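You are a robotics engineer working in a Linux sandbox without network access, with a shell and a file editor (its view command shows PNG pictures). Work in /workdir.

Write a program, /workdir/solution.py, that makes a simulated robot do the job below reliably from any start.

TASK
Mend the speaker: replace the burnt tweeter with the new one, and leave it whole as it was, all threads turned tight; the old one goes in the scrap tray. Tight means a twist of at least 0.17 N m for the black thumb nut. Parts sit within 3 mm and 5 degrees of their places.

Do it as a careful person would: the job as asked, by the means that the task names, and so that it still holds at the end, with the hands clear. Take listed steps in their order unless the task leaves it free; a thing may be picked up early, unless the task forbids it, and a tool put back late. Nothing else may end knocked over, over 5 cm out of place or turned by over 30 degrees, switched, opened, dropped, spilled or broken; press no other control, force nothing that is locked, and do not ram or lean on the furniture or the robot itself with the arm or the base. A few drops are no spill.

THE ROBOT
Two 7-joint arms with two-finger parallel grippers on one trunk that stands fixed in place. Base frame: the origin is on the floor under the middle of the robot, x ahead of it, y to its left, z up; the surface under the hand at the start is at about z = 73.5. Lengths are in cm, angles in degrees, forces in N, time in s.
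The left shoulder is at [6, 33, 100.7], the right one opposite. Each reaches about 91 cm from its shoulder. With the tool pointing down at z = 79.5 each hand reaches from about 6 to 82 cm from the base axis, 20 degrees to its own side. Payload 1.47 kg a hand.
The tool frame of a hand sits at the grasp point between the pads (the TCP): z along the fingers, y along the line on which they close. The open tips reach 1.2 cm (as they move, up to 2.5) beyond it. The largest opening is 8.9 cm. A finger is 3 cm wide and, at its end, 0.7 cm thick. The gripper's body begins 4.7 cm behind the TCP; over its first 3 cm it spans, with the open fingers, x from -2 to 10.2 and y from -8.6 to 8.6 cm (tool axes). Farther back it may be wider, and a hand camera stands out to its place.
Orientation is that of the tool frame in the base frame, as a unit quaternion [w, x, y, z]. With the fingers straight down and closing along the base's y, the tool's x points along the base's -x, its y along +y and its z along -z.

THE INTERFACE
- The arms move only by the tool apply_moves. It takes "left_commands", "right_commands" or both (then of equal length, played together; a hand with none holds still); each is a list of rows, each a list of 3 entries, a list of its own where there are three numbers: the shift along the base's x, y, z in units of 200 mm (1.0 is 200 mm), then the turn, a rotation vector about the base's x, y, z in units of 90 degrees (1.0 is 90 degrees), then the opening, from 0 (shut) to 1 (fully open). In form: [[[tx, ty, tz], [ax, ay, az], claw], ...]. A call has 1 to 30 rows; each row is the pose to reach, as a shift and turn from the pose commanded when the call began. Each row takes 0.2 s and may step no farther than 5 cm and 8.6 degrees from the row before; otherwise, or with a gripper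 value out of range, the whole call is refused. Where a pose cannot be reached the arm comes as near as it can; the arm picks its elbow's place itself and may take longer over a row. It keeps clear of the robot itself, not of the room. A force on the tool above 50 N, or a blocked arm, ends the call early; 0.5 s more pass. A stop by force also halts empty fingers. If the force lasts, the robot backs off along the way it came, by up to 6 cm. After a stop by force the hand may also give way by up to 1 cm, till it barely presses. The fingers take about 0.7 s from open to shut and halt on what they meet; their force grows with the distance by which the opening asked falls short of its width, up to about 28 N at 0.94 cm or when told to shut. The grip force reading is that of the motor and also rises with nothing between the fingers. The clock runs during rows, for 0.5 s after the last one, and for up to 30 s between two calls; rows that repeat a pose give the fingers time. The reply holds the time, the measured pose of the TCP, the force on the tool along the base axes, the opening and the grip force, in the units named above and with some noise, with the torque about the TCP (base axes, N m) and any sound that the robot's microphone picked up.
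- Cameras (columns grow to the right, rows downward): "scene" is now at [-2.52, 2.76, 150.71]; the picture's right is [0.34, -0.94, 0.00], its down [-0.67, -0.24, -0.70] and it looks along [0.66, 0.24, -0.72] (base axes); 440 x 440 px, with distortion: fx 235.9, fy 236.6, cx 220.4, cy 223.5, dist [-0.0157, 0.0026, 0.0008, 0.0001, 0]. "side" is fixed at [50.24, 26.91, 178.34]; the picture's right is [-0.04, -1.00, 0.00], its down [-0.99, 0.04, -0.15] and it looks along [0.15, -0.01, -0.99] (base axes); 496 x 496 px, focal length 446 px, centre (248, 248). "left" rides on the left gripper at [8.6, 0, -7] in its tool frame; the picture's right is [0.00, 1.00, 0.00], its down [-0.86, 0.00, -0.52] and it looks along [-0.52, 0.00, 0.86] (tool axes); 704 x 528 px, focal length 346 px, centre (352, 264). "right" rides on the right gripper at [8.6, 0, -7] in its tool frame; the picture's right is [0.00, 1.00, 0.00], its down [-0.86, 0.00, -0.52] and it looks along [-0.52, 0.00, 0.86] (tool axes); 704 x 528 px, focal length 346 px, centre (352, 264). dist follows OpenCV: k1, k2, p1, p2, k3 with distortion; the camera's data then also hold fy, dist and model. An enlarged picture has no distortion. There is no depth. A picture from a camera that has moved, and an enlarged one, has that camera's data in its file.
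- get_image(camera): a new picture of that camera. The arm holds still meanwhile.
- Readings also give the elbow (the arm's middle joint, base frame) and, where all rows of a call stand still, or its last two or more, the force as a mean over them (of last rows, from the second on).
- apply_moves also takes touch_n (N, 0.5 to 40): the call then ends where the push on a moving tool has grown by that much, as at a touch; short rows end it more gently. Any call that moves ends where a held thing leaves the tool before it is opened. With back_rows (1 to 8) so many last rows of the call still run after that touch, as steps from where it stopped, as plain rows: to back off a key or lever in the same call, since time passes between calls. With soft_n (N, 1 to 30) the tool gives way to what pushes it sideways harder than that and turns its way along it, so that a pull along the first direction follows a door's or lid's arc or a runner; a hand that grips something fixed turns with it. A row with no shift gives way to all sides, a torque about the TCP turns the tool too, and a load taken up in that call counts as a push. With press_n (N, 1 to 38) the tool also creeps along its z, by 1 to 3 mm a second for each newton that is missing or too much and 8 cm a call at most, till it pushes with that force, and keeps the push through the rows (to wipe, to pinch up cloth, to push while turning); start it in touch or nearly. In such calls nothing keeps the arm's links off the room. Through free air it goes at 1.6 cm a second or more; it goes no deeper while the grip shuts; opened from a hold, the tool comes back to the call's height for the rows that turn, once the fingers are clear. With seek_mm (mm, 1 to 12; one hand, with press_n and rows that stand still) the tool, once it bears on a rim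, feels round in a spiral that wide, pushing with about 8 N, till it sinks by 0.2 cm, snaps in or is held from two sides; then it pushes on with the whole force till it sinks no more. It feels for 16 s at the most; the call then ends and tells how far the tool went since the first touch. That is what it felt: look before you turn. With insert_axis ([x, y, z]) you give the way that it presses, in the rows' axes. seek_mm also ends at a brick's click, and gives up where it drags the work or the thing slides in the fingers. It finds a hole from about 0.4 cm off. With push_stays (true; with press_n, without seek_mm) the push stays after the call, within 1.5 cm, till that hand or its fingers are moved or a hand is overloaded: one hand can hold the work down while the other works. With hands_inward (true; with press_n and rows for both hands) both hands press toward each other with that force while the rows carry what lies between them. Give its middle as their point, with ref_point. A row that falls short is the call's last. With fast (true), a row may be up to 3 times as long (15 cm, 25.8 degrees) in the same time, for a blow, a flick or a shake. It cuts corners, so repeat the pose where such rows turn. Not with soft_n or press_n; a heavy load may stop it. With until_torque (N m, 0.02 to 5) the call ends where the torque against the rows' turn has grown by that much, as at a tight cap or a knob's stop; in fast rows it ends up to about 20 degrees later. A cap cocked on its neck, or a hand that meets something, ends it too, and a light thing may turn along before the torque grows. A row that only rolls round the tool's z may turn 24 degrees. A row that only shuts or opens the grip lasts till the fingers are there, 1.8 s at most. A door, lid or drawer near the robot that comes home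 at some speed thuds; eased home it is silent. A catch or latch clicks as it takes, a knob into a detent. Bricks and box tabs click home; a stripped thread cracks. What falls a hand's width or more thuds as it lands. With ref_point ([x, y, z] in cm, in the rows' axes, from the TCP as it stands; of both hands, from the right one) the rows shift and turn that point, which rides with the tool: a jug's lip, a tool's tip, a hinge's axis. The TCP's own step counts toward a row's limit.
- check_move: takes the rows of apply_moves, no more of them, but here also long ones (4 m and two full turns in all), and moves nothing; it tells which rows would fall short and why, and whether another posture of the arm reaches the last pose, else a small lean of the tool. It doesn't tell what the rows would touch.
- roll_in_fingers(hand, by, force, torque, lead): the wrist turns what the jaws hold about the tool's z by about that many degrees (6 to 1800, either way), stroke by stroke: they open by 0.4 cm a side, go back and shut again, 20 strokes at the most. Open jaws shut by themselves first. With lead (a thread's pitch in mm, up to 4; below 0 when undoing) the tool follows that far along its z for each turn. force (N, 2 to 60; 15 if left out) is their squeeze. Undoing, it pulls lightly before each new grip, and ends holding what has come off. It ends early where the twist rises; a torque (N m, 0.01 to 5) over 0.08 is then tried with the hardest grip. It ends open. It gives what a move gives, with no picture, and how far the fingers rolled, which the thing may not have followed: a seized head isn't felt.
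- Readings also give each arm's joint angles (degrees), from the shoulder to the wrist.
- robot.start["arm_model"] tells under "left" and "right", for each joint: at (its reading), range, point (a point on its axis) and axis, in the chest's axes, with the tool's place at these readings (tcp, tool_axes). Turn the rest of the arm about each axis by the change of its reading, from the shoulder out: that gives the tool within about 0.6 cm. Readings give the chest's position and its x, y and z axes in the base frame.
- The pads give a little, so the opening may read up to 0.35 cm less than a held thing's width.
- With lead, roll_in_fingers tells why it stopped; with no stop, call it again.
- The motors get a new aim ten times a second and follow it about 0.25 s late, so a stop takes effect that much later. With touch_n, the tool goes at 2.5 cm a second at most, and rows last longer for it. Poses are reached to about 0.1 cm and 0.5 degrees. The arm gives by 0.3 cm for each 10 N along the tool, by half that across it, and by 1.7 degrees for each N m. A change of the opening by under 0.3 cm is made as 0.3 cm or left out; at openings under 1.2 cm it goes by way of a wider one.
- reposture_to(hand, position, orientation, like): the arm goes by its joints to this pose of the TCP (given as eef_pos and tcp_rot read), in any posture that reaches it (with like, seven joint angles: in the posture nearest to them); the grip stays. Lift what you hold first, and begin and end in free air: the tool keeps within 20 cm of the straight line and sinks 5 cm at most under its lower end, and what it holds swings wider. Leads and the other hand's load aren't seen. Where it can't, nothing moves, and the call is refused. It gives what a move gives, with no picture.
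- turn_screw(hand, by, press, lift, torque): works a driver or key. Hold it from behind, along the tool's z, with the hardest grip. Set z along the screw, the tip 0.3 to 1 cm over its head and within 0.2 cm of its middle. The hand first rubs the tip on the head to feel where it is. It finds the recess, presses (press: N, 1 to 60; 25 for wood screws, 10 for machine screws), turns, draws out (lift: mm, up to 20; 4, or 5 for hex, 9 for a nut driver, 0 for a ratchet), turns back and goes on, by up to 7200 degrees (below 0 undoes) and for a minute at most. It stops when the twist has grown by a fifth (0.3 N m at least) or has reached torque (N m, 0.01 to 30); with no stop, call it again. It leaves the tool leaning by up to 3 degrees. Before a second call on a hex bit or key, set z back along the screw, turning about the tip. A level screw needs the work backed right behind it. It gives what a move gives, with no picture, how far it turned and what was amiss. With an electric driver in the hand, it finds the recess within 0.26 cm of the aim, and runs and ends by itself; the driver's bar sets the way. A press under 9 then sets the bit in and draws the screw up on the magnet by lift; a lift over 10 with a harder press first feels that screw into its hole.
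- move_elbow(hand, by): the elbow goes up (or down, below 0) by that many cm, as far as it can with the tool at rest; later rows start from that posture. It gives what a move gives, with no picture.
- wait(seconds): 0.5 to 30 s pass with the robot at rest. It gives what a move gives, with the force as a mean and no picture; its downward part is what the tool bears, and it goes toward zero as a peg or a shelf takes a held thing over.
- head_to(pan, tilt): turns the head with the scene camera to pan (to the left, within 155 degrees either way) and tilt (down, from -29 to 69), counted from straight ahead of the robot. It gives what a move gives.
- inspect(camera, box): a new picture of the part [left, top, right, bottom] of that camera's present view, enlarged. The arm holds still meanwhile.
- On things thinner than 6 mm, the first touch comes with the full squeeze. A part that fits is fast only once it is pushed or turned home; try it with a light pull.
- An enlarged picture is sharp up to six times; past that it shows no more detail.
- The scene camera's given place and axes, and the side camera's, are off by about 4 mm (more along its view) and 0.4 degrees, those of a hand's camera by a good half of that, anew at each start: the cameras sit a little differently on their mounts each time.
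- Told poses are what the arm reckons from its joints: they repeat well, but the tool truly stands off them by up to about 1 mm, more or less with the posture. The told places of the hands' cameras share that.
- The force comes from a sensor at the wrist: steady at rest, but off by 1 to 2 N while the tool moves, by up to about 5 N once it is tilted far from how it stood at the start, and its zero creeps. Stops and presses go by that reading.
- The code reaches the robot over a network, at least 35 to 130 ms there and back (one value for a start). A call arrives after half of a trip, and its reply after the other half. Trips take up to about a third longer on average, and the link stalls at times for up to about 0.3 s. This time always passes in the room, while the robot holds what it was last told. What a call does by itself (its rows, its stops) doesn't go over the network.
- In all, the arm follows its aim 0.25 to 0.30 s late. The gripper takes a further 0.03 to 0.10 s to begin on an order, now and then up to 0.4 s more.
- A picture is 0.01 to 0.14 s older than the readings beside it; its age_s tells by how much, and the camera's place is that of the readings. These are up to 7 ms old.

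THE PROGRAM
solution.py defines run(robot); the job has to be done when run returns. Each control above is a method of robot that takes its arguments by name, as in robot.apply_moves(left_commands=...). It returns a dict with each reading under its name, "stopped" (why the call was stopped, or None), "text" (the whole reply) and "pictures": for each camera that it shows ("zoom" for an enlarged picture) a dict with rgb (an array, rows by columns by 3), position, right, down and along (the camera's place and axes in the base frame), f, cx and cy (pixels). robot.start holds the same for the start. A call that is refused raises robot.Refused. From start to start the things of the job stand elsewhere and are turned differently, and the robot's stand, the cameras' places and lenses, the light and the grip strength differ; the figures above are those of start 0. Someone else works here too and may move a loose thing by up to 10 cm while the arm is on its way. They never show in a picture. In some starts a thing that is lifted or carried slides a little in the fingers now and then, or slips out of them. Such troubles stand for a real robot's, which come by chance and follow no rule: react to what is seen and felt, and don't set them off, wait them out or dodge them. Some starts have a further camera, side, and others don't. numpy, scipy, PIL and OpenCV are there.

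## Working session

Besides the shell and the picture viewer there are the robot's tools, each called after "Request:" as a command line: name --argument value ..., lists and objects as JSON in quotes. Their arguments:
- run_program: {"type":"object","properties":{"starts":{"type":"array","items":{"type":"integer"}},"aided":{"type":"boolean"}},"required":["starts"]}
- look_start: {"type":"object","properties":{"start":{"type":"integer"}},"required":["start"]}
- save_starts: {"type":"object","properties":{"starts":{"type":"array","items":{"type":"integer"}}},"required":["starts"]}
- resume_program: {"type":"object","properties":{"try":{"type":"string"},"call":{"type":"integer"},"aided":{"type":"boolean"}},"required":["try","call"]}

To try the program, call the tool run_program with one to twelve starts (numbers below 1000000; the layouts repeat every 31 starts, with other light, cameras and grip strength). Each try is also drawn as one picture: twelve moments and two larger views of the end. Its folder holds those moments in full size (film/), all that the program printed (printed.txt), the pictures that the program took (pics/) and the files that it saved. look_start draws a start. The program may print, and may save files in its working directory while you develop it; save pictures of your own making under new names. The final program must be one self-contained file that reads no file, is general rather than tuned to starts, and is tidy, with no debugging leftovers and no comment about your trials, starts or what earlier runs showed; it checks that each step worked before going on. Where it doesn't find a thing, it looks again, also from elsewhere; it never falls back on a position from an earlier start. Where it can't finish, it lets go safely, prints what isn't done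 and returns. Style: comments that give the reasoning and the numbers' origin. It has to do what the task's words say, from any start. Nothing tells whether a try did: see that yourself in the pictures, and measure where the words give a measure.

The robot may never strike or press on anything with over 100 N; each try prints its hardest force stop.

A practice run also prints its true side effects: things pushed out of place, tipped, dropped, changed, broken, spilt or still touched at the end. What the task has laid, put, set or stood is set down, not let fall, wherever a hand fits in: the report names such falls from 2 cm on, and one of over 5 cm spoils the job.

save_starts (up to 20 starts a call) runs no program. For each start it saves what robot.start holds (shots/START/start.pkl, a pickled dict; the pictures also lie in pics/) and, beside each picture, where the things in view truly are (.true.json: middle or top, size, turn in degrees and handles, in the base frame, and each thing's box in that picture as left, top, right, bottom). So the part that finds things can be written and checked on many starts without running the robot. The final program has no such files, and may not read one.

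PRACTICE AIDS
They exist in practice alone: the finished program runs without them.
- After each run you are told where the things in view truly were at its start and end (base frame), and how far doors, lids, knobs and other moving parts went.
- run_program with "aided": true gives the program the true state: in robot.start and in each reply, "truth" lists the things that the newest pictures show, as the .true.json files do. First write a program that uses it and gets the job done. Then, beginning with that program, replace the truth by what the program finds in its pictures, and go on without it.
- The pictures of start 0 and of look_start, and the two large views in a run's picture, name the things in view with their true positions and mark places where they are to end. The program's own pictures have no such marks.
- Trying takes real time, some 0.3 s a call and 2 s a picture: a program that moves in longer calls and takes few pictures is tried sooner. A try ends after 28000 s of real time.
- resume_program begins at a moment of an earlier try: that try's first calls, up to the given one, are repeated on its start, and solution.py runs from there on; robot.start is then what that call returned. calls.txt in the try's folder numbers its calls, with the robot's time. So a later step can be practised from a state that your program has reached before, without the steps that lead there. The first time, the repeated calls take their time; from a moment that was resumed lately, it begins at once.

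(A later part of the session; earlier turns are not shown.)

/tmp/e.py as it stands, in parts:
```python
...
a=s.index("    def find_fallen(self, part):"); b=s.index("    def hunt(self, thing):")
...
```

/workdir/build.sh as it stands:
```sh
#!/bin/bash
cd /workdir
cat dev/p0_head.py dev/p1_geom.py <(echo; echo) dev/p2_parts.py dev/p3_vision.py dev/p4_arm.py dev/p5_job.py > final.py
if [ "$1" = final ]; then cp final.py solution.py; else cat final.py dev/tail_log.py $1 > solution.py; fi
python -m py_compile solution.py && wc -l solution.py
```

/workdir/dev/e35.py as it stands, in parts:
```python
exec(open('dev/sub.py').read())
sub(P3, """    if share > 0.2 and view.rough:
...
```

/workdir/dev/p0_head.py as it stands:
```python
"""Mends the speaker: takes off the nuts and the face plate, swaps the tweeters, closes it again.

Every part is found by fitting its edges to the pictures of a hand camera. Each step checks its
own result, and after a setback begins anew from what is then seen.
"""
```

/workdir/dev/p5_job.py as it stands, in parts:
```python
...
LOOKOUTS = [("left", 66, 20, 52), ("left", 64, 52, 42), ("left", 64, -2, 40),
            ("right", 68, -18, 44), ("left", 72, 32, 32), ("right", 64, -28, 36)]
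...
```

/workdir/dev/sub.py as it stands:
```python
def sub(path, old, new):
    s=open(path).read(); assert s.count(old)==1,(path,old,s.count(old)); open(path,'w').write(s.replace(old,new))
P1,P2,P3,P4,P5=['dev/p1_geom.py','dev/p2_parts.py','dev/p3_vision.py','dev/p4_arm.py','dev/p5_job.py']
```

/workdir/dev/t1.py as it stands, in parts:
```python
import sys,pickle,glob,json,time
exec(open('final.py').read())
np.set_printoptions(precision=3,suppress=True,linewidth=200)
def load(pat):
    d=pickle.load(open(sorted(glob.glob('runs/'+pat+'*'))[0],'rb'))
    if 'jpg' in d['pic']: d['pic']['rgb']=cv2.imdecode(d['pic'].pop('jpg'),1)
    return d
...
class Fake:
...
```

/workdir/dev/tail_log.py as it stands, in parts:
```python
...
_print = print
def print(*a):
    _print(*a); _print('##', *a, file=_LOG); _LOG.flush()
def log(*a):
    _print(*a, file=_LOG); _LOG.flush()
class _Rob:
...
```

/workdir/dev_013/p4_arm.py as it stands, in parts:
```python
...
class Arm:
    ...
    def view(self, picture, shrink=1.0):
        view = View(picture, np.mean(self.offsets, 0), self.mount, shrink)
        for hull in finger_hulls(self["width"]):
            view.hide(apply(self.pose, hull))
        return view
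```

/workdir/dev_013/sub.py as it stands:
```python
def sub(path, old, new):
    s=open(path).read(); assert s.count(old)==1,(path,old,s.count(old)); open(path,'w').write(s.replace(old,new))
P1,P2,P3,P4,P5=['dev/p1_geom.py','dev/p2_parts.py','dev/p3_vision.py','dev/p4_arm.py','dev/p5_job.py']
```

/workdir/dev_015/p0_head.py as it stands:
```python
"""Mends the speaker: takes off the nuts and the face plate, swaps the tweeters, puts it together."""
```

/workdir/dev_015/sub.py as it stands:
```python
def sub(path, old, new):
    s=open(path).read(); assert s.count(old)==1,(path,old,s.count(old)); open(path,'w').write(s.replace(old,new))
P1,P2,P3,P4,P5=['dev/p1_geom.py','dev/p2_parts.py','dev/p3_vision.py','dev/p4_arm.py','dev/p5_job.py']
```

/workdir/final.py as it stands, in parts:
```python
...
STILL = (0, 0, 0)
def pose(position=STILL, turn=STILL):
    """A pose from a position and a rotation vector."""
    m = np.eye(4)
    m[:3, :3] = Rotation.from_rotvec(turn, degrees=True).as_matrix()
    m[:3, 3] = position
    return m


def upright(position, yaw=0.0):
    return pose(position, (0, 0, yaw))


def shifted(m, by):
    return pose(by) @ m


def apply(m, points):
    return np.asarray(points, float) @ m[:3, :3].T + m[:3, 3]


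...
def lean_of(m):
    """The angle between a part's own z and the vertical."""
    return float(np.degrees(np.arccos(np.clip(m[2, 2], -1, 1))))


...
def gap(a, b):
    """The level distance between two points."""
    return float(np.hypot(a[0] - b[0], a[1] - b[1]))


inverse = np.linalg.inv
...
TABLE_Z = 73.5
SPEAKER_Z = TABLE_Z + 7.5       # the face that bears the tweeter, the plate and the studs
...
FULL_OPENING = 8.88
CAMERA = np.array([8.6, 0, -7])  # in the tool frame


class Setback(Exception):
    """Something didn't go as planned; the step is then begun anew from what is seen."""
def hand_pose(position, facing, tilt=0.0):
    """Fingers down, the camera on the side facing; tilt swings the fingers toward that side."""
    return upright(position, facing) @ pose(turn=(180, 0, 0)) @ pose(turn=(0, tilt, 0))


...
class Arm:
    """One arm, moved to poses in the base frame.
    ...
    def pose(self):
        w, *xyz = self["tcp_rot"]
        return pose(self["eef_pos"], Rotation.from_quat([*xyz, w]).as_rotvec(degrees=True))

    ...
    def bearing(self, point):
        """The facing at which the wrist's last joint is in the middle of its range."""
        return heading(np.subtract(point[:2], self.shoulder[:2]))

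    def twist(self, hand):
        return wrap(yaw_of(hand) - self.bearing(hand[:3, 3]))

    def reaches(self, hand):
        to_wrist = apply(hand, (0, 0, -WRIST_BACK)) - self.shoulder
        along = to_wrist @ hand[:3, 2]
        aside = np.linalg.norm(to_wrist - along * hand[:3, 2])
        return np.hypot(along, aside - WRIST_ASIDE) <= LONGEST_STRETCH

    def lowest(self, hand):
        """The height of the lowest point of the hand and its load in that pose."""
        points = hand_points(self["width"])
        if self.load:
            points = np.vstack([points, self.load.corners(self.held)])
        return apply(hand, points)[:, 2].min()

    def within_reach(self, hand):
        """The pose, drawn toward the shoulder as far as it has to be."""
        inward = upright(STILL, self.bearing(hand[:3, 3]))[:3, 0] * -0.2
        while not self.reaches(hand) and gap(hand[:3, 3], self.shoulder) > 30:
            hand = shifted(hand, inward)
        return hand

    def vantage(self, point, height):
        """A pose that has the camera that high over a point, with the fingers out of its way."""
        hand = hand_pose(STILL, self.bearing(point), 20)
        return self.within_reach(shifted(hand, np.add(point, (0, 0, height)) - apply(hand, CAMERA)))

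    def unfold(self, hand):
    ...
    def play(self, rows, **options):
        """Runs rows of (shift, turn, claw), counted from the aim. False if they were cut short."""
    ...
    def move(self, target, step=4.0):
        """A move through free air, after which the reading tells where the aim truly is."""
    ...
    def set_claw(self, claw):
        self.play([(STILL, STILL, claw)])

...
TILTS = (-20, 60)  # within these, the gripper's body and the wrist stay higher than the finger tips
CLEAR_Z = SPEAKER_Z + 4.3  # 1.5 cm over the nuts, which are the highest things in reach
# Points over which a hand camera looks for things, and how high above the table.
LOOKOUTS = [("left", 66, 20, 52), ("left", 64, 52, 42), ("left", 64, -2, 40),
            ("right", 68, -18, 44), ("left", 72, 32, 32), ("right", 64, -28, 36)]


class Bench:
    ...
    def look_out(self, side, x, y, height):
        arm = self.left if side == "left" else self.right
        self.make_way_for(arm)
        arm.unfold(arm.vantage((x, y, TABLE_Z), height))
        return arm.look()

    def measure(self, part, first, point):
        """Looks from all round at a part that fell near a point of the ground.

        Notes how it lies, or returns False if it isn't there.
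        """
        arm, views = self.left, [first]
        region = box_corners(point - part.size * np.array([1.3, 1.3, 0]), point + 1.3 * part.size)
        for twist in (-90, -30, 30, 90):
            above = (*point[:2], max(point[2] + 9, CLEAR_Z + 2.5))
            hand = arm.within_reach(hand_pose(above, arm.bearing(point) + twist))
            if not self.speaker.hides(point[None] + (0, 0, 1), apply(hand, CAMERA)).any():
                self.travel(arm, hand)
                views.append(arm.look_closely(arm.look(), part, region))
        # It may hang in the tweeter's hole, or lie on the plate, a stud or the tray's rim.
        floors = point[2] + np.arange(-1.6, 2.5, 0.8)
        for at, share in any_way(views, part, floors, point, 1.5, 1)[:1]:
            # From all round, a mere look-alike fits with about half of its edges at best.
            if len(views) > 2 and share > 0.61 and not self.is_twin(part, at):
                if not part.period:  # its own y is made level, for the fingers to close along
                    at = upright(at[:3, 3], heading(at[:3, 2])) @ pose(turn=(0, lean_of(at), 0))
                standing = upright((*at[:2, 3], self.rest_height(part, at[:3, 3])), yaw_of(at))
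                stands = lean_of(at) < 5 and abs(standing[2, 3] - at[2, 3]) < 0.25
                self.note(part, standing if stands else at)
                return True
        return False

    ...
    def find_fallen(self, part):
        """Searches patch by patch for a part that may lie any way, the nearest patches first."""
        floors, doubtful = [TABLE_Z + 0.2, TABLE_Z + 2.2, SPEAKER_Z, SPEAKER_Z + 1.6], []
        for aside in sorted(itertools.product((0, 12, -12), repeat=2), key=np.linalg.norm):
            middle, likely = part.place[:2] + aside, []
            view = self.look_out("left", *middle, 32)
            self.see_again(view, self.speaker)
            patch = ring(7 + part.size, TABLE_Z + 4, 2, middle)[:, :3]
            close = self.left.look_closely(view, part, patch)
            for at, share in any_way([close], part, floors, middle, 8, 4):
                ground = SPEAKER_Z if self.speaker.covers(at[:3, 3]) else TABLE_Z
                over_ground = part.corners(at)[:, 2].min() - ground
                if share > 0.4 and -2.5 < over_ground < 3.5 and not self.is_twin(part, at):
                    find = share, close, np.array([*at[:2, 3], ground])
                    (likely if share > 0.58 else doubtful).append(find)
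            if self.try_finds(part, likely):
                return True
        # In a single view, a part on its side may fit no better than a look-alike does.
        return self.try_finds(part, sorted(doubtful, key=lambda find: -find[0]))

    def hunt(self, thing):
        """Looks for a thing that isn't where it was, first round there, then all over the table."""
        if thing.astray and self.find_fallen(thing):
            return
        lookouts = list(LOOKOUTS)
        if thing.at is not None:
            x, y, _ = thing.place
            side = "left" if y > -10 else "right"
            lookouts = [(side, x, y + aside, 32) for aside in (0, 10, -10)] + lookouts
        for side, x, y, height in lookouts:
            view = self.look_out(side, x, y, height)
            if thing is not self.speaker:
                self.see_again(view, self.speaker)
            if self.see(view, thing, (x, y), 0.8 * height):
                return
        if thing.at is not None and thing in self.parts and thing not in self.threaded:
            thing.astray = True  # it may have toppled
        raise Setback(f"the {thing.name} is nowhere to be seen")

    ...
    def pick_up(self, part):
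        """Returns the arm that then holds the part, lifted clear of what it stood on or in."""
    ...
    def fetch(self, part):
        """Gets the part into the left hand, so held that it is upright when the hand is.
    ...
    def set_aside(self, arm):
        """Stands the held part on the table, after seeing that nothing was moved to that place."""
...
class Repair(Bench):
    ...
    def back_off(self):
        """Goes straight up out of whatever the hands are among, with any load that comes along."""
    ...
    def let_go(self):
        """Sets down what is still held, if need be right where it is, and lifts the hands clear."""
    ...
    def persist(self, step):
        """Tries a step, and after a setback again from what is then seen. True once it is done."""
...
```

```bash
cd /workdir && cp -r dev dev_036 && python - <<'EOF'
exec(open('dev/sub.py').read())
sub(P4,'''    def vantage(self, point, height):
''','''    def peering(self, hand, point):
        """The pose, swung about a point as far as reach asks, which keeps that point in view."""
        about = upright(point, self.bearing(point))
        for lean in range(0, 41, 5):
            swung = about @ pose(turn=(0, -lean, 0)) @ inverse(about) @ hand
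            swung = shifted(swung, (0, 0, max(CLEAR_Z - self.lowest(swung), 0)))
            if self.reaches(swung):
                break
        return self.within_reach(swung)

    def vantage(self, point, height):
''')
sub(P4,'''        return self.within_reach(shifted(hand, np.add(point, (0, 0, height)) - apply(hand, CAMERA)))
''','''        hand = shifted(hand, np.add(point, (0, 0, height)) - apply(hand, CAMERA))
        # From high up the camera sees far enough ahead without leaning.
        return self.within_reach(hand) if height > CLOSE_LOOK else self.peering(hand, point)
''')
sub(P4,'''CAMERA = np.array([8.6, 0, -7])  # in the tool frame
''','''CAMERA = np.array([8.6, 0, -7])  # in the tool frame
CLEAR_Z = SPEAKER_Z + 4.3  # 1.5 cm over the nuts, which are the highest things in reach
CLOSE_LOOK = 32  # a camera this high over the table still shows a nut 25 pixels wide
''')
sub(P5,'''CLEAR_Z = SPEAKER_Z + 4.3  # 1.5 cm over the nuts, which are the highest things in reach
''','')
sub(P5,'''("left", 72, 32, 32), ("right"''','''("left", 72, 32, 33), ("right"''')
sub(P5,'''            hand = arm.within_reach(hand_pose(above, arm.bearing(point) + twist))
''','''            hand = arm.peering(hand_pose(above, arm.bearing(point) + twist), point)
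''')
sub(P5,'''self.look_out("left", *middle, 32)''','''self.look_out("left", *middle, CLOSE_LOOK)''')
sub(P5,'''(side, x, y + aside, 32) for aside''','''(side, x, y + aside, CLOSE_LOOK) for aside''')
EOF
cat > dev/x_far.py <<'EOF'
def run(robot):
    rob = _Rob(robot); b = Repair(rob)
    b.persist(b.survey); b.persist(b.study_speaker)
    arm = b.pick_up(b.new); part = b.new; p = arm.aim[:3, 3].copy()
    arm.move(shifted(arm.aim, (0, 0, 6)))
    arm.move(hand_pose((p[0], p[1], 86), arm.bearing(p), 70)); arm.move(shifted(arm.aim, (0, 0, -5)), 1.0)
    log('SLIP', rob.n, arm.side); _print('SLIP', arm.side)
    arm.load = None; arm.play([(STILL, STILL, part.claw)] * 5); arm.set_claw(0.0); part.astray = True
    b.back_off()
    _print(b.persist(lambda: b.set_aside(b.fetch(b.new))))
    b.let_go()
EOF
./build.sh dev/x_far.py; awk 'length>100 {print FILENAME": "FNR": "length}' final.py
python - <<'EOF'
exec(open('/workdir/dev/t1.py').read().replace("open('final.py')","open('/workdir/final.py')"))
import os; os.chdir('/workdir')
d=load('036_start304/q0003'); a=Arm(Fake(d['last']),'left')
for p in [(66,20),(72,3),(69,-8),(80,-12),(72,-20),(85,-18),(80,20),(60,62)]:
    p=np.array([*p,TABLE_Z]); out=[]
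    for tw in (-90,-30,30,90):
        h=a.peering(hand_pose((*p[:2],CLEAR_Z+2.5),a.bearing(p)+tw),p); out.append((round(180-lean_of(h)),np.round(h[:3,3]).tolist(),round(a.twist(h))))
    v=a.vantage(p,CLOSE_LOOK); print(p[:2],round(gap(p,a.shoulder)),out,'| vantage',round(180-lean_of(v)),np.round(v[:3,3],1), np.round(apply(v,CAMERA),1))
EOF
```

```text
1730 solution.py
[66. 20.] 61 [(0, [66.0, 20.0, 88.0], -90), (0, [66.0, 20.0, 88.0], -30), (0, [66.0, 20.0, 88.0], 30), (0, [66.0, 20.0, 88.0], 90)] | vantage 20 [60.4 21.2 96. ] [ 66.   20.  105.5]
[72.  3.] 72 [(5, [71.0, 4.0, 88.0], -90), (5, [71.0, 4.0, 88.0], -30), (5, [71.0, 4.0, 88.0], 30), (5, [71.0, 4.0, 88.0], 90)] | vantage 20 [66.8  5.4 96. ] [ 72.    3.  105.5]
[69. -8.] 75 [(10, [67.0, -7.0, 88.0], -90), (10, [67.0, -7.0, 88.0], -30), (10, [67.0, -7.0, 88.0], 30), (10, [67.0, -7.0, 88.0], 90)] | vantage 20 [64.2 -4.9 96. ] [ 69.   -8.  105.5]
[ 80. -12.] 87 [(25, [75.0, -9.0, 89.0], -90), (25, [75.0, -9.0, 88.0], -32), (25, [75.0, -9.0, 88.0], 32), (25, [75.0, -9.0, 89.0], 90)] | vantage 25 [73.5 -8.  95.4] [ 77.6 -10.6 105.4]
[ 72. -20.] 85 [(25, [67.0, -16.0, 89.0], -90), (25, [67.0, -16.0, 88.0], -32), (25, [67.0, -16.0, 88.0], 32), (25, [67.0, -16.0, 89.0], 90)] | vantage 25 [ 66.1 -15.2  95.4] [ 69.8 -18.3 105.4]
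[ 85. -18.] 94 [(40, [77.0, -13.0, 90.0], -90), (40, [77.0, -13.0, 89.0], -37), (40, [77.0, -13.0, 89.0], 37), (40, [77.0, -13.0, 90.0], 90)] | vantage 35 [ 75.5 -11.9  93.7] [ 78.  -13.5 104.4]
[80. 20.] 75 [(10, [78.0, 20.0, 88.0], -90), (10, [78.0, 20.0, 88.0], -30), (10, [78.0, 20.0, 88.0], 30), (10, [78.0, 20.0, 88.0], 90)] | vantage 20 [74.4 21.  96. ] [ 80.   20.  105.5]
[60. 62.] 61 [(0, [60.0, 62.0, 88.0], -90), (0, [60.0, 62.0, 88.0], -30), (0, [60.0, 62.0, 88.0], 30), (0, [60.0, 62.0, 88.0], 90)] | vantage 20 [55.  59.3 96. ] [ 60.   62.  105.5]
```

```bash
cd /workdir && python - <<'EOF'
exec(open('/workdir/dev/t1.py').read())
d=load('036_start304/q0003')
for side,x,y,h in LOOKOUTS:
    a=Arm(Fake(d['last']),side); p=np.array([x,y,TABLE_Z])
    hand = hand_pose(STILL, a.bearing(p), 20); hand = shifted(hand, np.add(p, (0, 0, h)) - apply(hand, CAMERA))
    w=a.within_reach(hand); q=a.peering(hand,p)
    print(side,x,y,h,a.reaches(hand),np.round(apply(w,CAMERA),1),np.round(apply(q,CAMERA),1),round(180-lean_of(q)))
EOF
```

```text
left 66 20 52 True [ 66.   20.  125.5] [ 66.   20.  125.5] 20
left 64 52 42 True [ 64.   52.  115.5] [ 64.   52.  115.5] 20
left 64 -2 40 True [ 64.   -2.  113.5] [ 64.   -2.  113.5] 20
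right 68 -18 44 True [ 68.  -18.  117.5] [ 68.  -18.  117.5] 20
left 72 32 33 True [ 72.   32.  106.5] [ 72.   32.  106.5] 20
right 64 -28 36 True [ 64.  -28.  109.5] [ 64.  -28.  109.5] 20
```

```bash
cd /workdir && python - <<'EOF'
exec(open('dev/sub.py').read())
sub(P4,'''        hand = shifted(hand, np.add(point, (0, 0, height)) - apply(hand, CAMERA))
        # From high up the camera sees far enough ahead without leaning.
        return self.within_reach(hand) if height > CLOSE_LOOK else self.peering(hand, point)
''','''        hand = shifted(hand, np.add(point, (0, 0, height)) - apply(hand, CAMERA))
        return self.peering(hand, point)
''')
sub(P4,'''CLOSE_LOOK = 32  # a camera this high over the table still shows a nut 25 pixels wide
''','')
sub(P5,'''("left", 72, 32, 33), ("right", 64, -28, 36)]
''','''("left", 72, 32, 32), ("right", 64, -28, 36)]
CLOSE_LOOK = 32  # from this height a nut is still 25 pixels wide
''')
EOF
./build.sh dev/x_far.py; awk 'length>100 {print FILENAME": "FNR": "length}' final.py
```

```text
1729 solution.py
```

Request:
run_program --starts '[304,303,307,9]' --aided true

```text
start 304: the program ran to its end; ended at 193 s after 109 calls; force stops 0; side effects: none; picture: runs/037_start304/film.png
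truly, at the start (base frame, cm): cherry wall speaker middle [71.5, 11.5, 78.3], turned -88.0 degrees; new tweeter middle [80.0, -11.8, 75.1], turned 39.0 degrees; aluminium face plate middle [71.3, 18.3, 81.7], turned -88.0 degrees; black thumb nut middle [66.8, 18.1, 83.1], turned -88.0 degrees; black thumb nut middle [75.8, 18.4, 83.1], turned -88.0 degrees; burnt tweeter middle [71.3, 18.3, 80.8], turned -88.0 degrees; scrap top [66.0, 39.5, 73.9], turned -90.0 degrees; scrap tray middle [66.0, 39.5, 74.7], turned -90.0 degrees
truly, at the end (base frame, cm): cherry wall speaker middle [71.5, 11.5, 78.3], turned -88.0 degrees; new tweeter middle [57.2, -8.5, 75.1], turned 62.0 degrees; aluminium face plate middle [71.3, 18.3, 81.7], turned -88.0 degrees; black thumb nut middle [66.8, 18.1, 83.1], turned -88.0 degrees; black thumb nut middle [75.8, 18.4, 83.1], turned -88.0 degrees; burnt tweeter middle [71.3, 18.3, 80.8], turned -88.0 degrees; scrap top [66.0, 39.5, 73.9], turned -90.0 degrees
SLIP right
True

start 303: the program ran to its end; ended at 172 s after 98 calls; force stops 0; side effects: none; picture: runs/037_start303/film.png
truly, at the start (base frame, cm): cherry wall speaker middle [68.9, 5.5, 78.3], turned -98.0 degrees; new tweeter middle [72.7, -13.5, 75.1], turned -158.0 degrees; aluminium face plate middle [69.9, 12.2, 81.7], turned -98.0 degrees; black thumb nut middle [65.4, 12.8, 83.1], turned -98.0 degrees; black thumb nut middle [74.3, 11.6, 83.1], turned -98.0 degrees; burnt tweeter middle [69.9, 12.2, 80.8], turned -98.0 degrees; scrap top [66.0, 39.5, 73.9], turned -90.0 degrees
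truly, at the end (base frame, cm): cherry wall speaker middle [68.9, 5.5, 78.3], turned -98.0 degrees; new tweeter middle [55.0, -11.5, 75.1], turned -162.0 degrees; aluminium face plate middle [69.9, 12.2, 81.7], turned -98.0 degrees; black thumb nut middle [65.4, 12.8, 83.1], turned -98.0 degrees; black thumb nut middle [74.3, 11.6, 83.1], turned -98.0 degrees; burnt tweeter middle [69.9, 12.2, 80.8], turned -98.0 degrees; scrap top [66.0, 39.5, 73.9], turned -90.0 degrees
SLIP right
True

start 307: the program ran to its end; ended at 160 s after 95 calls; force stops 0; side effects: none; picture: runs/037_start307/film.png
truly, at the start (base frame, cm): cherry wall speaker middle [71.9, 23.8, 78.3], turned -73.0 degrees; new tweeter middle [76.5, -1.1, 75.1], turned 18.0 degrees; aluminium face plate middle [69.8, 30.3, 81.7], turned -73.0 degrees; black thumb nut middle [65.5, 29.0, 83.1], turned -73.0 degrees; black thumb nut middle [74.1, 31.7, 83.1], turned -73.0 degrees; burnt tweeter middle [69.8, 30.3, 80.8], turned -73.0 degrees; scrap top [66.0, 49.5, 73.9], turned -90.0 degrees; scrap tray middle [66.0, 49.5, 74.7], turned -90.0 degrees
truly, at the end (base frame, cm): cherry wall speaker middle [71.9, 23.8, 78.3], turned -73.0 degrees; new tweeter middle [63.5, 0.6, 75.1], turned 16.0 degrees; aluminium face plate middle [69.8, 30.3, 81.7], turned -73.0 degrees; black thumb nut middle [65.5, 29.0, 83.1], turned -73.0 degrees; black thumb nut middle [74.1, 31.7, 83.1], turned -73.0 degrees; burnt tweeter middle [69.8, 30.3, 80.8], turned -73.0 degrees; scrap top [66.0, 49.5, 73.9], turned -90.0 degrees; leaflet middle [98.6, -2.0, 86.8], turned 90.0 degrees
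SLIP left
True

start 9: the program ran to its end; ended at 188 s after 101 calls; force stops 0; side effects: none; picture: runs/037_start9/film.png
truly, at the start (base frame, cm): cherry wall speaker middle [65.0, 1.2, 78.3], turned -117.0 degrees; new tweeter middle [58.5, -19.0, 75.1], turned 25.0 degrees; aluminium face plate middle [68.1, 7.3, 81.7], turned -117.0 degrees; black thumb nut middle [64.1, 9.3, 83.1], turned -117.0 degrees; black thumb nut middle [72.1, 5.3, 83.1], turned -117.0 degrees; burnt tweeter middle [68.1, 7.3, 80.8], turned -117.0 degrees; scrap top [66.0, 39.5, 73.9], turned -90.0 degrees; scrap tray middle [66.0, 39.5, 74.7], turned -90.0 degrees
truly, at the end (base frame, cm): cherry wall speaker middle [65.0, 1.2, 78.3], turned -117.0 degrees; new tweeter middle [65.0, 22.5, 75.1], turned -25.0 degrees; aluminium face plate middle [68.1, 7.3, 81.7], turned -117.0 degrees; black thumb nut middle [64.1, 9.3, 83.1], turned -117.0 degrees; black thumb nut middle [72.1, 5.3, 83.1], turned -117.0 degrees; burnt tweeter middle [68.1, 7.3, 80.8], turned -117.0 degrees; scrap top [66.0, 39.5, 73.9], turned -90.0 degrees; scrap tray middle [66.0, 39.5, 74.7], turned -90.0 degrees; leaflet middle [94.2, 46.2, 86.8], turned -94.0 degrees
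SLIP left
True
```

```bash
cd /workdir && for s in 304 303 307 9; do echo == $s; grep "SLIP\|^    measure \|any_way\|Trouble" runs/037_start$s/log.txt | cut -c1-200; done
```

```text
== 304
SLIP 41 right
    any_way 1 [([83.6, -12.2, 75.2], 1, 0.93), ([83.6, -12.2, 75.2], 1, 0.93), ([83.6, -12.2, 75.2], 1, 0.92), ([83.6, -12.2, 76.2], 178, 0.65)]
    any_way 5 [([83.6, -12.2, 75.2], 0, 0.91), ([83.6, -12.2, 75.2], 0, 0.91), ([83.6, -12.2, 75.2], 0, 0.91), ([83.6, -12.2, 75.2], 0, 0.91)]
    measure new tweeter True [ 83.64 -12.19  75.3 ] 0.0 TRUE [([83.8, -12.1, 75.1], 46.0, 0)]
== 303
SLIP 32 right
    any_way 1 [([77.7, -12.3, 74.9], 3, 0.96), ([77.7, -12.3, 74.9], 3, 0.96), ([77.7, -12.2, 74.9], 5, 0.85), ([77.7, -12.3, 75.7], 176, 0.66)]
    any_way 5 [([77.6, -12.2, 75.3], 1, 0.87), ([77.6, -12.2, 75.3], 0, 0.87), ([77.6, -12.2, 75.3], 1, 0.87), ([77.6, -12.2, 75.3], 0, 0.86)]
    measure new tweeter True [ 77.61 -12.25  75.3 ] 0.0 TRUE [([77.5, -12.2, 75.1], 141.0, 0)]
== 307
SLIP 32 left
    any_way 1 [([80.3, -2.2, 75.2], 1, 0.97), ([80.3, -2.2, 75.2], 0, 0.95), ([80.3, -2.2, 75.3], 4, 0.92), ([80.4, -2.3, 76.0], 175, 0.65)]
    any_way 5 [([80.3, -2.2, 75.3], 1, 0.88), ([80.3, -2.2, 75.3], 1, 0.88), ([80.3, -2.2, 75.3], 1, 0.88), ([80.3, -2.2, 75.3], 1, 0.88)]
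    measure new tweeter True [80.31 -2.23 75.3 ] 0.0 TRUE [([80.2, -2.1, 75.1], 21.0, 0)]
== 9
SLIP 30 left
    any_way 1 [([58.9, -20.3, 75.5], 67, 0.77), ([58.9, -20.4, 77.2], 69, 0.59), ([57.7, -19.0, 75.7], 70, 0.41), ([57.6, -19.1, 77.3], 69, 0.38)]
    any_way 5 [([58.9, -20.3, 75.6], 67, 0.79), ([58.9, -20.3, 75.6], 67, 0.79), ([58.9, -20.3, 75.6], 67, 0.78), ([58.9, -20.3, 75.6], 67, 0.78)]
    measure new tweeter True [ 58.9  -20.26  75.57] 66.7 TRUE [([58.9, -20.4, 75.6], 5.0, 68)]
    any_way 1 [([65.0, 22.5, 74.7], 5, 0.92), ([65.2, 22.4, 75.2], 8, 0.86), ([65.2, 22.4, 75.2], 7, 0.86), ([65.1, 22.5, 75.6], 171, 0.67)]
    any_way 5 [([65.1, 22.5, 75.2], 0, 0.93), ([65.1, 22.5, 75.2], 0, 0.93), ([65.1, 22.5, 75.2], 0, 0.93), ([65.1, 22.5, 75.2], 0, 0.93)]
    measure new tweeter True [65.07 22.46 75.3 ] 0.0 TRUE [([65.0, 22.5, 75.1], 30.0, 0)]
```

```bash
cd /workdir && sed -i 's/arm.move(hand_pose((p\[0\], p\[1\], 86), arm.bearing(p), 70)); arm.move(shifted(arm.aim, (0, 0, -5)), 1.0)/arm.move(hand_pose((p[0], p[1], 88), arm.bearing(p), min(tilt_for(arm.held) + 75, 92))); arm.move(shifted(arm.aim, (0, 0, -5)), 1.0)/' dev/x_far.py && ./build.sh dev/x_far.py; grep "pick_up" runs/037_start30[347]/log.txt | grep " t" | grep "close_on<pick_up" | grep -v move | cut -c1-140
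```

```text
1729 solution.py
runs/037_start303/log.txt:27 t47.6 close_on<pick_up r [72.86, -13.33, 77.86] f75.0 l0.3 F [0.1, -0.1, 0.4] T 0.0 w 6.4 g 0.1
runs/037_start303/log.txt:28 t49.3 set_claw<close_on<pick_up r [72.8, -13.26, 77.89] f74.9 l0.4 F [-0.2, -0.4, -0.2] T 0.0 w 4.59 g 27.8
runs/037_start303/log.txt:64 t120.4 close_on<pick_up<fetch r [77.34, -12.14, 77.8] f-30.2 l10.0 F [0.2, -0.5, 0.4] T 0.02 w 6.45 g 0.0
runs/037_start303/log.txt:65 t122.1 set_claw<close_on<pick_up<fetch r [77.34, -12.14, 77.82] f-30.2 l10.0 F [0.1, -0.5, 0.8] T 0.01 w 4.51 g
runs/037_start303/log.txt:86 t152.7 close_on<pick_up<fetch l [54.83, -11.58, 77.86] f-45.0 l0.3 F [0.2, 0.2, 0.2] T 0.02 w 6.4 g 0.1
runs/037_start303/log.txt:87 t154.2 set_claw<close_on<pick_up<fetch l [54.83, -11.59, 77.86] f-45.0 l0.3 F [0.1, 0.2, 0.2] T 0.01 w 4.56 g 2
runs/037_start304/log.txt:36 t61.3 close_on<pick_up r [79.34, -12.13, 77.76] f15.1 l20.0 F [0.4, -0.1, -0.1] T 0.01 w 6.4 g 0.1
runs/037_start304/log.txt:37 t62.9 set_claw<close_on<pick_up r [79.32, -12.03, 77.77] f15.0 l20.0 F [0.2, -0.3, 0.3] T 0.0 w 4.55 g 27.2
runs/037_start304/log.txt:75 t137.2 close_on<pick_up<fetch r [82.99, -12.42, 77.71] f15.1 l20.1 F [0.3, -0.1, -0.1] T 0.0 w 6.35 g 0.1
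runs/037_start304/log.txt:76 t139.0 set_claw<close_on<pick_up<fetch r [83.0, -12.47, 77.73] f15.1 l20.1 F [0.1, -0.3, 0.0] T 0.0 w 4.55 g 27
runs/037_start304/log.txt:97 t171.5 close_on<pick_up<fetch l [56.93, -8.45, 77.87] f-45.0 l0.1 F [0.2, 0.2, 0.1] T 0.0 w 6.4 g 0.1
runs/037_start304/log.txt:98 t173.3 set_claw<close_on<pick_up<fetch l [56.93, -8.45, 77.89] f-45.0 l0.1 F [0.2, 0.1, 0.2] T 0.01 w 4.55 g 27
runs/037_start307/log.txt:27 t46.0 close_on<pick_up l [76.01, -0.74, 77.7] f-29.9 l20.1 F [-0.1, -0.4, -0.5] T 0.01 w 6.4 g 0.0
runs/037_start307/log.txt:28 t47.7 set_claw<close_on<pick_up l [76.02, -0.75, 77.73] f-29.9 l20.1 F [0.0, -0.4, -0.4] T 0.01 w 4.56 g 27.6
runs/037_start307/log.txt:63 t111.9 close_on<pick_up<fetch l [79.37, -1.84, 77.55] f-24.7 l30.0 F [0.0, -0.2, -0.1] T 0.01 w 6.44 g 0.1
runs/037_start307/log.txt:64 t113.6 set_claw<close_on<pick_up<fetch l [79.37, -1.83, 77.58] f-24.7 l30.0 F [-0.2, -0.2, 0.0] T 0.0 w 4.52 g 
runs/037_start307/log.txt:83 t139.9 close_on<pick_up<fetch l [63.57, 0.38, 77.84] f-29.5 l0.2 F [0.0, -0.1, 0.0] T 0.0 w 6.36 g 0.1
runs/037_start307/log.txt:84 t141.5 set_claw<close_on<pick_up<fetch l [63.57, 0.38, 77.86] f-29.5 l0.2 F [0.0, -0.3, 0.0] T 0.0 w 4.52 g 27.
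```

Request:
run_program --starts '[304,303]' --aided true

```text
start 304: the program crashed; ended at 82 s after 43 calls; force stops 0; side effects: tr new is still touched; picture: runs/038_start304/film.png
truly, at the start (base frame, cm): cherry wall speaker middle [71.5, 11.5, 78.3], turned -88.0 degrees; new tweeter middle [80.0, -11.8, 75.1], turned 39.0 degrees; aluminium face plate middle [71.3, 18.3, 81.7], turned -88.0 degrees; black thumb nut middle [66.8, 18.1, 83.1], turned -88.0 degrees; black thumb nut middle [75.8, 18.4, 83.1], turned -88.0 degrees; burnt tweeter middle [71.3, 18.3, 80.8], turned -88.0 degrees; scrap top [66.0, 39.5, 73.9], turned -90.0 degrees; scrap tray middle [66.0, 39.5, 74.7], turned -90.0 degrees
truly, at the end (base frame, cm): cherry wall speaker middle [71.5, 11.5, 78.3], turned -88.0 degrees; new tweeter middle [82.1, -11.4, 84.3], turned 71.0 degrees; aluminium face plate middle [71.3, 18.3, 81.7], turned -88.0 degrees; black thumb nut middle [66.8, 18.1, 83.1], turned -88.0 degrees; black thumb nut middle [75.8, 18.4, 83.1], turned -88.0 degrees; burnt tweeter middle [71.3, 18.3, 80.8], turned -88.0 degrees; scrap top [66.0, 39.5, 73.9], turned -90.0 degrees; leaflet middle [98.6, -12.0, 86.8], turned 90.0 degrees; birch fin middle [119.1, -11.5, 76.4], turned 90.0 degrees; short yellow block middle [116.5, -25.8, 74.8], turned 87.0 degrees; birch fin middle [122.7, -11.5, 76.4], turned 90.0 degrees
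Traceback (most recent call last):
  File "solution.py", line 1724, in run
    arm.move(hand_pose((p[0], p[1], 88), arm.bearing(p), min(tilt_for(arm.held) + 75, 92))); arm.move(shifted(arm.aim, (0, 0, -5)), 1.0)
                                                                                             ~~~~~~~~^^^^^^^^^^^^^^^^^^^^^^^^^^^^^^^^^^^
  File "solution.py", line 786, in move
    raise Setback(f"the {self.side} arm was stopped on its way")
<run_path>.Setback: the right arm was stopped on its way

start 303: the program ran to its end; ended at 261 s after 141 calls; force stops 0; side effects: none; picture: runs/038_start303/film.png
truly, at the start (base frame, cm): cherry wall speaker middle [68.9, 5.5, 78.3], turned -98.0 degrees; new tweeter middle [72.7, -13.5, 75.1], turned -158.0 degrees; aluminium face plate middle [69.9, 12.2, 81.7], turned -98.0 degrees; black thumb nut middle [65.4, 12.8, 83.1], turned -98.0 degrees; black thumb nut middle [74.3, 11.6, 83.1], turned -98.0 degrees; burnt tweeter middle [69.9, 12.2, 80.8], turned -98.0 degrees; scrap top [66.0, 39.5, 73.9], turned -90.0 degrees
truly, at the end (base frame, cm): cherry wall speaker middle [68.9, 5.5, 78.3], turned -98.0 degrees; new tweeter middle [65.4, 26.5, 75.1], turned -72.0 degrees; aluminium face plate middle [69.9, 12.2, 81.7], turned -98.0 degrees; black thumb nut middle [65.4, 12.8, 83.1], turned -98.0 degrees; black thumb nut middle [74.3, 11.6, 83.1], turned -98.0 degrees; burnt tweeter middle [69.9, 12.2, 80.8], turned -98.0 degrees; scrap top [66.0, 39.5, 73.9], turned -90.0 degrees; scrap tray middle [66.0, 39.5, 74.7], turned -90.0 degrees; leaflet middle [97.7, 36.4, 86.8], turned -82.0 degrees
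SLIP left
True
```

```bash
cd /workdir && tail -4 runs/038_start304/log.txt | cut -c1-330; echo; grep "SLIP\|^    measure \|any_way\|Trouble\|set_claw<close_on\|release" runs/038_start303/log.txt | cut -c1-200
```

```text
40 t73.7 move<_run_code r [79.3, -12.07, 87.16] f54.3 l61.0 F [-0.2, 0.8, -1.0] T -0.1 w 4.55 g 27.6
41 t78.7 move<_run_code r [79.32, -12.1, 87.95] f126.0 l91.8 F [0.0, 1.1, -1.4] T -0.17 w 4.55 g 27.6
42 t80.0 move<_run_code r [79.32, -12.1, 87.96] f-156.1 l92.3 F [0.1, 1.6, -0.8] T -0.22 w 4.55 g 27.8
43 t82.0 move<_run_code r [79.48, -12.13, 84.38] f-166.9 l92.8 F [-0.3, 1.6, -1.2] T -0.24 w 4.55 g 27.3 the right wrist leant on something, up to 39 N stopped in row 7 (right hand): the arm was blocked (hand on something outside); the commanded pose is now the measured one

41 t68.0 set_claw<close_on<pick_up l [65.07, -10.72, 77.87] f-89.9 l10.1 F [-0.2, 0.0, -0.2] T 0.02 w 4.51 g 27.4
SLIP 45 left
    any_way 1 [([66.2, -12.4, 77.4], 70, 0.58), ([66.2, -12.4, 78.0], 70, 0.56), ([66.2, -13.1, 73.7], 171, 0.47), ([65.6, -11.8, 79.5], 72, 0.42)]
    any_way 1 [([65.4, -8.3, 75.2], 71, 0.47), ([66.7, -9.1, 81.6], 69, 0.38), ([66.8, -8.3, 84.9], 67, 0.32), ([63.2, -4.8, 85.7], 70, 0.34)]
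    any_way 1 [([66.2, -16.6, 85.0], 70, 0.35), ([66.2, -16.8, 85.9], 72, 0.29), ([65.3, -15.8, 75.4], 68, 0.31), ([66.1, -15.9, 77.4], 67, 0.23)]
    any_way 1 [([73.0, -9.8, 78.3], 67, 0.36), ([72.6, -9.8, 77.3], 67, 0.33), ([73.3, -10.3, 85.3], 65, 0.31), ([73.3, -10.2, 82.8], 66, 0.28)]
    any_way 1 [([63.6, -12.6, 82.6], 65, 0.42), ([59.8, -8.4, 75.5], 24, 0.37), ([60.8, -7.6, 77.7], 68, 0.37), ([60.0, -9.0, 83.5], 67, 0.36)]
    any_way 1 [([70.6, -8.4, 75.3], 73, 0.49), ([72.1, -6.7, 83.7], 67, 0.35), ([71.0, -8.2, 78.5], 67, 0.4), ([72.8, -6.3, 85.4], 69, 0.29)]
    any_way 1 [([86.2, -23.5, 77.3], 63, 0.44), ([85.7, -25.8, 78.2], 65, 0.41), ([86.3, -29.3, 77.1], 65, 0.4), ([86.8, -23.9, 76.2], 65, 0.39)]
    any_way 1 [([59.0, 2.9, 76.8], 68, 0.36), ([58.7, -1.3, 76.1], 66, 0.37), ([58.4, -1.6, 76.4], 68, 0.35), ([59.5, -7.6, 75.6], 69, 0.34)]
    any_way 1 [([63.6, -17.1, 81.9], 69, 0.29), ([63.1, -17.8, 84.0], 69, 0.26)]
    any_way 5 [([66.4, -12.0, 75.7], 67, 0.74), ([66.4, -12.0, 75.7], 67, 0.74), ([66.4, -12.0, 75.7], 67, 0.74), ([66.4, -12.0, 75.7], 67, 0.73)]
    measure new tweeter True [ 66.37 -11.97  75.7 ] 66.8 TRUE [([66.4, -12.0, 75.6], -122.0, 68)]
96 t176.3 set_claw<close_on<pick_up<fetch l [64.77, -11.76, 77.7] f-66.5 l47.2 F [0.3, -0.2, 0.1] T 0.03 w 4.56 g 27.9
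105 t196.0 set_claw<release<set_down<set_aside<fetch l [66.72, 26.42, 77.59] f-6.2 l19.9 F [0.6, 0.0, 0.0] T 0.02 w 6.4 g 0.0
    any_way 1 [([65.7, 26.5, 74.7], 6, 0.88), ([65.5, 26.7, 75.2], 9, 0.85), ([65.6, 26.5, 75.5], 171, 0.68), ([65.6, 26.6, 75.5], 172, 0.67)]
    any_way 5 [([65.6, 26.5, 75.3], 0, 0.93), ([65.6, 26.5, 75.3], 0, 0.93), ([65.6, 26.5, 75.3], 0, 0.93), ([65.6, 26.5, 75.3], 0, 0.93)]
    measure new tweeter True [65.57 26.54 75.3 ] 0.0 TRUE [([65.4, 26.6, 75.1], -66.0, 0)]
130 t242.1 set_claw<close_on<pick_up<fetch l [65.61, 26.54, 77.82] f0.2 l0.1 F [0.4, -0.6, -0.3] T 0.03 w 4.56 g 27.3
137 t255.1 set_claw<release<set_down<set_aside l [65.5, 26.48, 77.85] f-6.1 l0.3 F [0.5, 0.1, 0.0] T 0.03 w 6.37 g 0.1
```

```bash
cd /workdir && cat > dev/x_far.py <<'EOF'
def run(robot):
    rob = _Rob(robot); b = Repair(rob)
    b.persist(b.survey); b.persist(b.study_speaker)
    arm = b.pick_up(b.new); part = b.new; p = arm.aim[:3, 3].copy()
    arm.move(shifted(arm.aim, (0, 0, 6)))
    up = hand_pose((p[0], p[1], 88), arm.bearing(p), 40)
    arm.move(up)
    roll = up @ pose(turn=(0, 0, 90)); arm.move(roll)
    about = upright(up[:3, 3], arm.bearing(p))
    arm.move(about @ pose(turn=(0, -35, 0)) @ inverse(about) @ roll)
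    arm.move(shifted(arm.aim, (0, 0, -2.5)), 1.0)
    log('SLIP', rob.n, arm.side, lean_of(part.at)); _print('SLIP', arm.side, lean_of(part.at))
    arm.load = None; arm.play([(STILL, STILL, part.claw)] * 5); arm.set_claw(0.0); part.astray = True
    arm.move(shifted(arm.aim, (0, 0, 6))); arm.move(shifted(up, (0, 0, 4)))
    b.back_off()
    _print(b.persist(lambda: b.set_aside(b.fetch(b.new))))
    b.let_go()
EOF
./build.sh dev/x_far.py
```

```text
1735 solution.py
```

Request:
run_program --starts '[304,303]' --aided true

```text
start 304: the program ran to its end; ended at 332 s after 155 calls; force stops 0; side effects: none; picture: runs/039_start304/film.png
truly, at the start (base frame, cm): cherry wall speaker middle [71.5, 11.5, 78.3], turned -88.0 degrees; new tweeter middle [80.0, -11.8, 75.1], turned 39.0 degrees; aluminium face plate middle [71.3, 18.3, 81.7], turned -88.0 degrees; black thumb nut middle [66.8, 18.1, 83.1], turned -88.0 degrees; black thumb nut middle [75.8, 18.4, 83.1], turned -88.0 degrees; burnt tweeter middle [71.3, 18.3, 80.8], turned -88.0 degrees; scrap top [66.0, 39.5, 73.9], turned -90.0 degrees; scrap tray middle [66.0, 39.5, 74.7], turned -90.0 degrees
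truly, at the end (base frame, cm): cherry wall speaker middle [71.5, 11.5, 78.3], turned -88.0 degrees; new tweeter middle [57.1, -9.0, 75.1], turned 114.0 degrees; aluminium face plate middle [71.3, 18.3, 81.7], turned -88.0 degrees; black thumb nut middle [66.8, 18.1, 83.1], turned -88.0 degrees; black thumb nut middle [75.8, 18.4, 83.1], turned -88.0 degrees; burnt tweeter middle [71.3, 18.3, 80.8], turned -88.0 degrees; scrap top [66.0, 39.5, 73.9], turned -90.0 degrees
SLIP right 76.04776498676189
True

start 303: the program ran to its end; ended at 302 s after 146 calls; force stops 0; side effects: none; picture: runs/039_start303/film.png
truly, at the start (base frame, cm): cherry wall speaker middle [68.9, 5.5, 78.3], turned -98.0 degrees; new tweeter middle [72.7, -13.5, 75.1], turned -158.0 degrees; aluminium face plate middle [69.9, 12.2, 81.7], turned -98.0 degrees; black thumb nut middle [65.4, 12.8, 83.1], turned -98.0 degrees; black thumb nut middle [74.3, 11.6, 83.1], turned -98.0 degrees; burnt tweeter middle [69.9, 12.2, 80.8], turned -98.0 degrees; scrap top [66.0, 39.5, 73.9], turned -90.0 degrees
truly, at the end (base frame, cm): cherry wall speaker middle [68.9, 5.5, 78.3], turned -98.0 degrees; new tweeter middle [57.9, 26.5, 75.1], turned 61.0 degrees; aluminium face plate middle [69.9, 12.2, 81.7], turned -98.0 degrees; black thumb nut middle [65.4, 12.8, 83.1], turned -98.0 degrees; black thumb nut middle [74.3, 11.6, 83.1], turned -98.0 degrees; burnt tweeter middle [69.9, 12.2, 80.8], turned -98.0 degrees; scrap top [66.0, 39.5, 73.9], turned -90.0 degrees; scrap tray middle [66.0, 39.5, 74.7], turned -90.0 degrees; leaflet middle [97.7, 36.4, 86.8], turned -82.0 degrees
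SLIP right 74.82570418722572
True
```

```bash
cd /workdir && for s in 304 303; do echo == $s; grep "SLIP\|^    measure \|any_way\|Trouble\|set_claw<close_on\|release\|held" runs/039_start$s/log.txt | cut -c1-170; done
```

```text
== 304
37 t67.2 set_claw<close_on<pick_up r [79.29, -12.11, 77.76] f14.6 l20.2 F [0.1, 0.0, 0.5] T 0.0 w 4.55 g 27.2
SLIP 43 right 76.04776498676189
    any_way 1 [([82.8, -5.4, 77.8], 74, 0.52), ([86.5, -15.7, 77.9], 69, 0.44), ([83.9, -16.0, 86.7], 71, 0.45), ([77.1, -4.2, 77.5], 72, 0.4)]
    any_way 1 [([83.4, -5.0, 75.5], 67, 0.86), ([83.2, -4.8, 76.3], 70, 0.55), ([83.0, -5.3, 75.6], 35, 0.43), ([82.7, -5.2, 75.9], 69, 0.38)]
    any_way 5 [([83.4, -4.9, 75.6], 67, 0.85), ([83.4, -4.9, 75.6], 67, 0.84), ([83.4, -4.9, 75.6], 67, 0.84), ([83.4, -4.9, 75.6], 67, 0.84)]
    measure new tweeter True [83.36 -4.9  75.62] 66.9 TRUE [([83.4, -4.9, 75.6], 170.0, 68)]
78 t163.1 set_claw<close_on<pick_up<fetch r [82.87, -5.59, 77.44] f50.1 l40.1 F [0.0, -0.3, -0.2] T 0.01 w 4.6 g 28.1
    held [-0.39  0.14  1.8 ] [0.96 0.   0.29] [0.86, 0.86, 0.69]
87 t182.3 set_claw<release<set_down<set_aside<fetch r [55.72, -9.41, 77.16] f25.2 l60.0 F [-0.1, 0.6, -0.3] T -0.07 w 6.4 g 0.2
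    any_way 1 [([57.8, -8.5, 75.4], 67, 0.83), ([57.6, -8.5, 77.4], 68, 0.48), ([59.2, -7.9, 75.5], 73, 0.42), ([57.3, -9.3, 75.8], 72, 0.41)]
    any_way 5 [([57.8, -8.5, 75.7], 67, 0.87), ([57.8, -8.5, 75.7], 67, 0.87), ([57.8, -8.5, 75.7], 67, 0.87), ([57.8, -8.5, 75.7], 67, 0.87)]
    measure new tweeter True [57.81 -8.52 75.68] 67.0 TRUE [([57.8, -8.5, 75.6], 144.0, 68)]
110 t239.5 set_claw<close_on<pick_up<fetch l [58.21, -8.28, 77.93] f24.2 l0.2 F [0.1, 0.4, 0.0] T 0.01 w 4.6 g 27.5
    held [-0.53  0.11  2.3 ] [ 0.92  0.   -0.39] [0.92, 0.92, 0.92]
119 t259.4 set_claw<release<set_down<set_aside<fetch l [55.79, -7.88, 76.99] f-39.3 l60.3 F [1.0, 0.6, 0.5] T -0.14 w 6.4 g 0.0
    any_way 1 [([57.2, -9.0, 75.3], 4, 0.95), ([57.2, -8.9, 75.3], 4, 0.94), ([57.2, -9.0, 75.3], 5, 0.94), ([57.2, -8.9, 75.3], 4, 0.93)]
    any_way 5 [([57.2, -9.0, 75.3], 0, 0.9), ([57.2, -9.0, 75.3], 0, 0.9), ([57.2, -9.0, 75.3], 0, 0.9), ([57.2, -9.0, 75.3], 0, 0.89)]
    measure new tweeter True [57.2  -9.01 75.3 ] 0.0 TRUE [([57.3, -8.9, 75.1], 108.0, 0)]
144 t312.5 set_claw<close_on<pick_up<fetch l [57.2, -9.04, 77.86] f-45.0 l0.1 F [0.2, 0.3, 0.2] T 0.02 w 4.53 g 27.3
    held [-0.06 -0.    2.62] [ 0.  0. -1.] [0.83, 0.83, 0.83]
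151 t325.8 set_claw<release<set_down<set_aside l [57.09, -9.07, 77.88] f-39.3 l0.2 F [0.2, 0.2, 0.2] T 0.01 w 6.35 g 0.1
== 303
28 t54.0 set_claw<close_on<pick_up r [72.95, -13.03, 77.87] f60.1 l0.1 F [-0.4, 0.5, 2.7] T 0.0 w 4.59 g 28.1
SLIP 34 right 74.82570418722572
    any_way 1 [([82.9, -10.4, 74.8], 178, 0.73), ([82.9, -10.4, 74.8], 178, 0.72), ([82.9, -10.4, 73.8], 2, 0.66), ([82.3, -10.7, 75.1], 15, 0.51)]
    any_way 5 [([82.9, -10.4, 74.6], 179, 0.78), ([82.9, -10.5, 74.5], 178, 0.77), ([82.9, -10.4, 74.6], 179, 0.77), ([82.9, -10.4, 74.6], 179, 0.77)]
    measure new tweeter True [ 82.89 -10.44  74.58] 178.6 TRUE [([82.8, -10.4, 74.6], 130.0, 180)]
66 t139.5 set_claw<close_on<pick_up<fetch r [82.14, -10.52, 76.49] f7.0 l20.1 F [0.8, -0.5, 2.2] T 0.04 w 4.59 g 28.0
    held [0.06 0.   2.05] [-0.32  0.    0.95] [0.59, 0.59, 0.57, 0.58, 0.57, 0.44, 0.23, 0.34, 0.51, 0.46, 0.42, 0.46, 0.32, 0.51, 0.25, 0.33, 0.35, 0.34, 0.39, 0.42, 0.2
75 t162.0 set_claw<release<set_down<set_aside<fetch r [58.3, 24.17, 76.42] f47.4 l60.2 F [-1.0, 0.2, -0.3] T -0.09 w 6.4 g 0.1
    any_way 1 [([60.2, 26.1, 74.7], 178, 0.92), ([60.2, 26.1, 74.7], 178, 0.91), ([59.9, 26.1, 75.5], 17, 0.64), ([59.9, 26.1, 75.5], 17, 0.61)]
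    any_way 5 [([60.1, 26.2, 74.4], 180, 0.81), ([60.1, 26.2, 74.4], 180, 0.81), ([60.1, 26.2, 74.4], 179, 0.81), ([60.1, 26.2, 74.4], 180, 0.81)]
    measure new tweeter True [60.14 26.16 74.38] 179.5 TRUE [([60.0, 26.2, 74.6], 170.0, 180)]
99 t210.7 set_claw<close_on<pick_up<fetch l [60.44, 26.5, 76.18] f53.9 l9.4 F [0.1, 1.7, 3.0] T -0.03 w 4.59 g 28.2
    held [-0.15  0.    1.85] [0.16 0.   0.99] [0.34, 0.6, 0.26, 0.49, 0.36, 0.45, 0.4, 0.52, 0.27, 0.46, 0.33, 0.55, 0.3, 0.49, 0.34, 0.51, 0.31, 0.43, 0.42, 0.5, 0.4, 0.
108 t233.3 set_claw<release<set_down<set_aside<fetch l [58.54, 26.14, 76.82] f-7.6 l59.9 F [0.0, -0.1, 0.2] T 0.03 w 6.4 g 0.0
    any_way 1 [([54.2, 27.0, 75.2], 2, 0.97), ([54.2, 27.0, 75.2], 2, 0.96), ([54.2, 27.0, 75.2], 2, 0.96), ([54.2, 27.0, 75.2], 2, 0.96)]
    any_way 5 [([54.1, 27.0, 75.2], 1, 0.93), ([54.1, 27.0, 75.2], 1, 0.93), ([54.1, 27.0, 75.2], 0, 0.93), ([54.1, 27.0, 75.2], 1, 0.93)]
    measure new tweeter True [54.15 26.96 75.3 ] 0.0 TRUE [([54.0, 27.0, 75.1], 53.0, 0)]
133 t280.3 set_claw<close_on<pick_up<fetch l [54.16, 26.96, 77.82] f-15.1 l0.1 F [0.4, -0.2, 0.0] T 0.03 w 4.56 g 27.6
    held [0.03 0.01 2.56] [-0.  0. -1.] [0.9, 0.9, 0.9]
142 t295.6 set_claw<release<set_down<set_aside l [58.02, 26.54, 77.83] f-7.1 l0.2 F [0.6, 0.1, -0.5] T 0.03 w 6.4 g 0.0
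```

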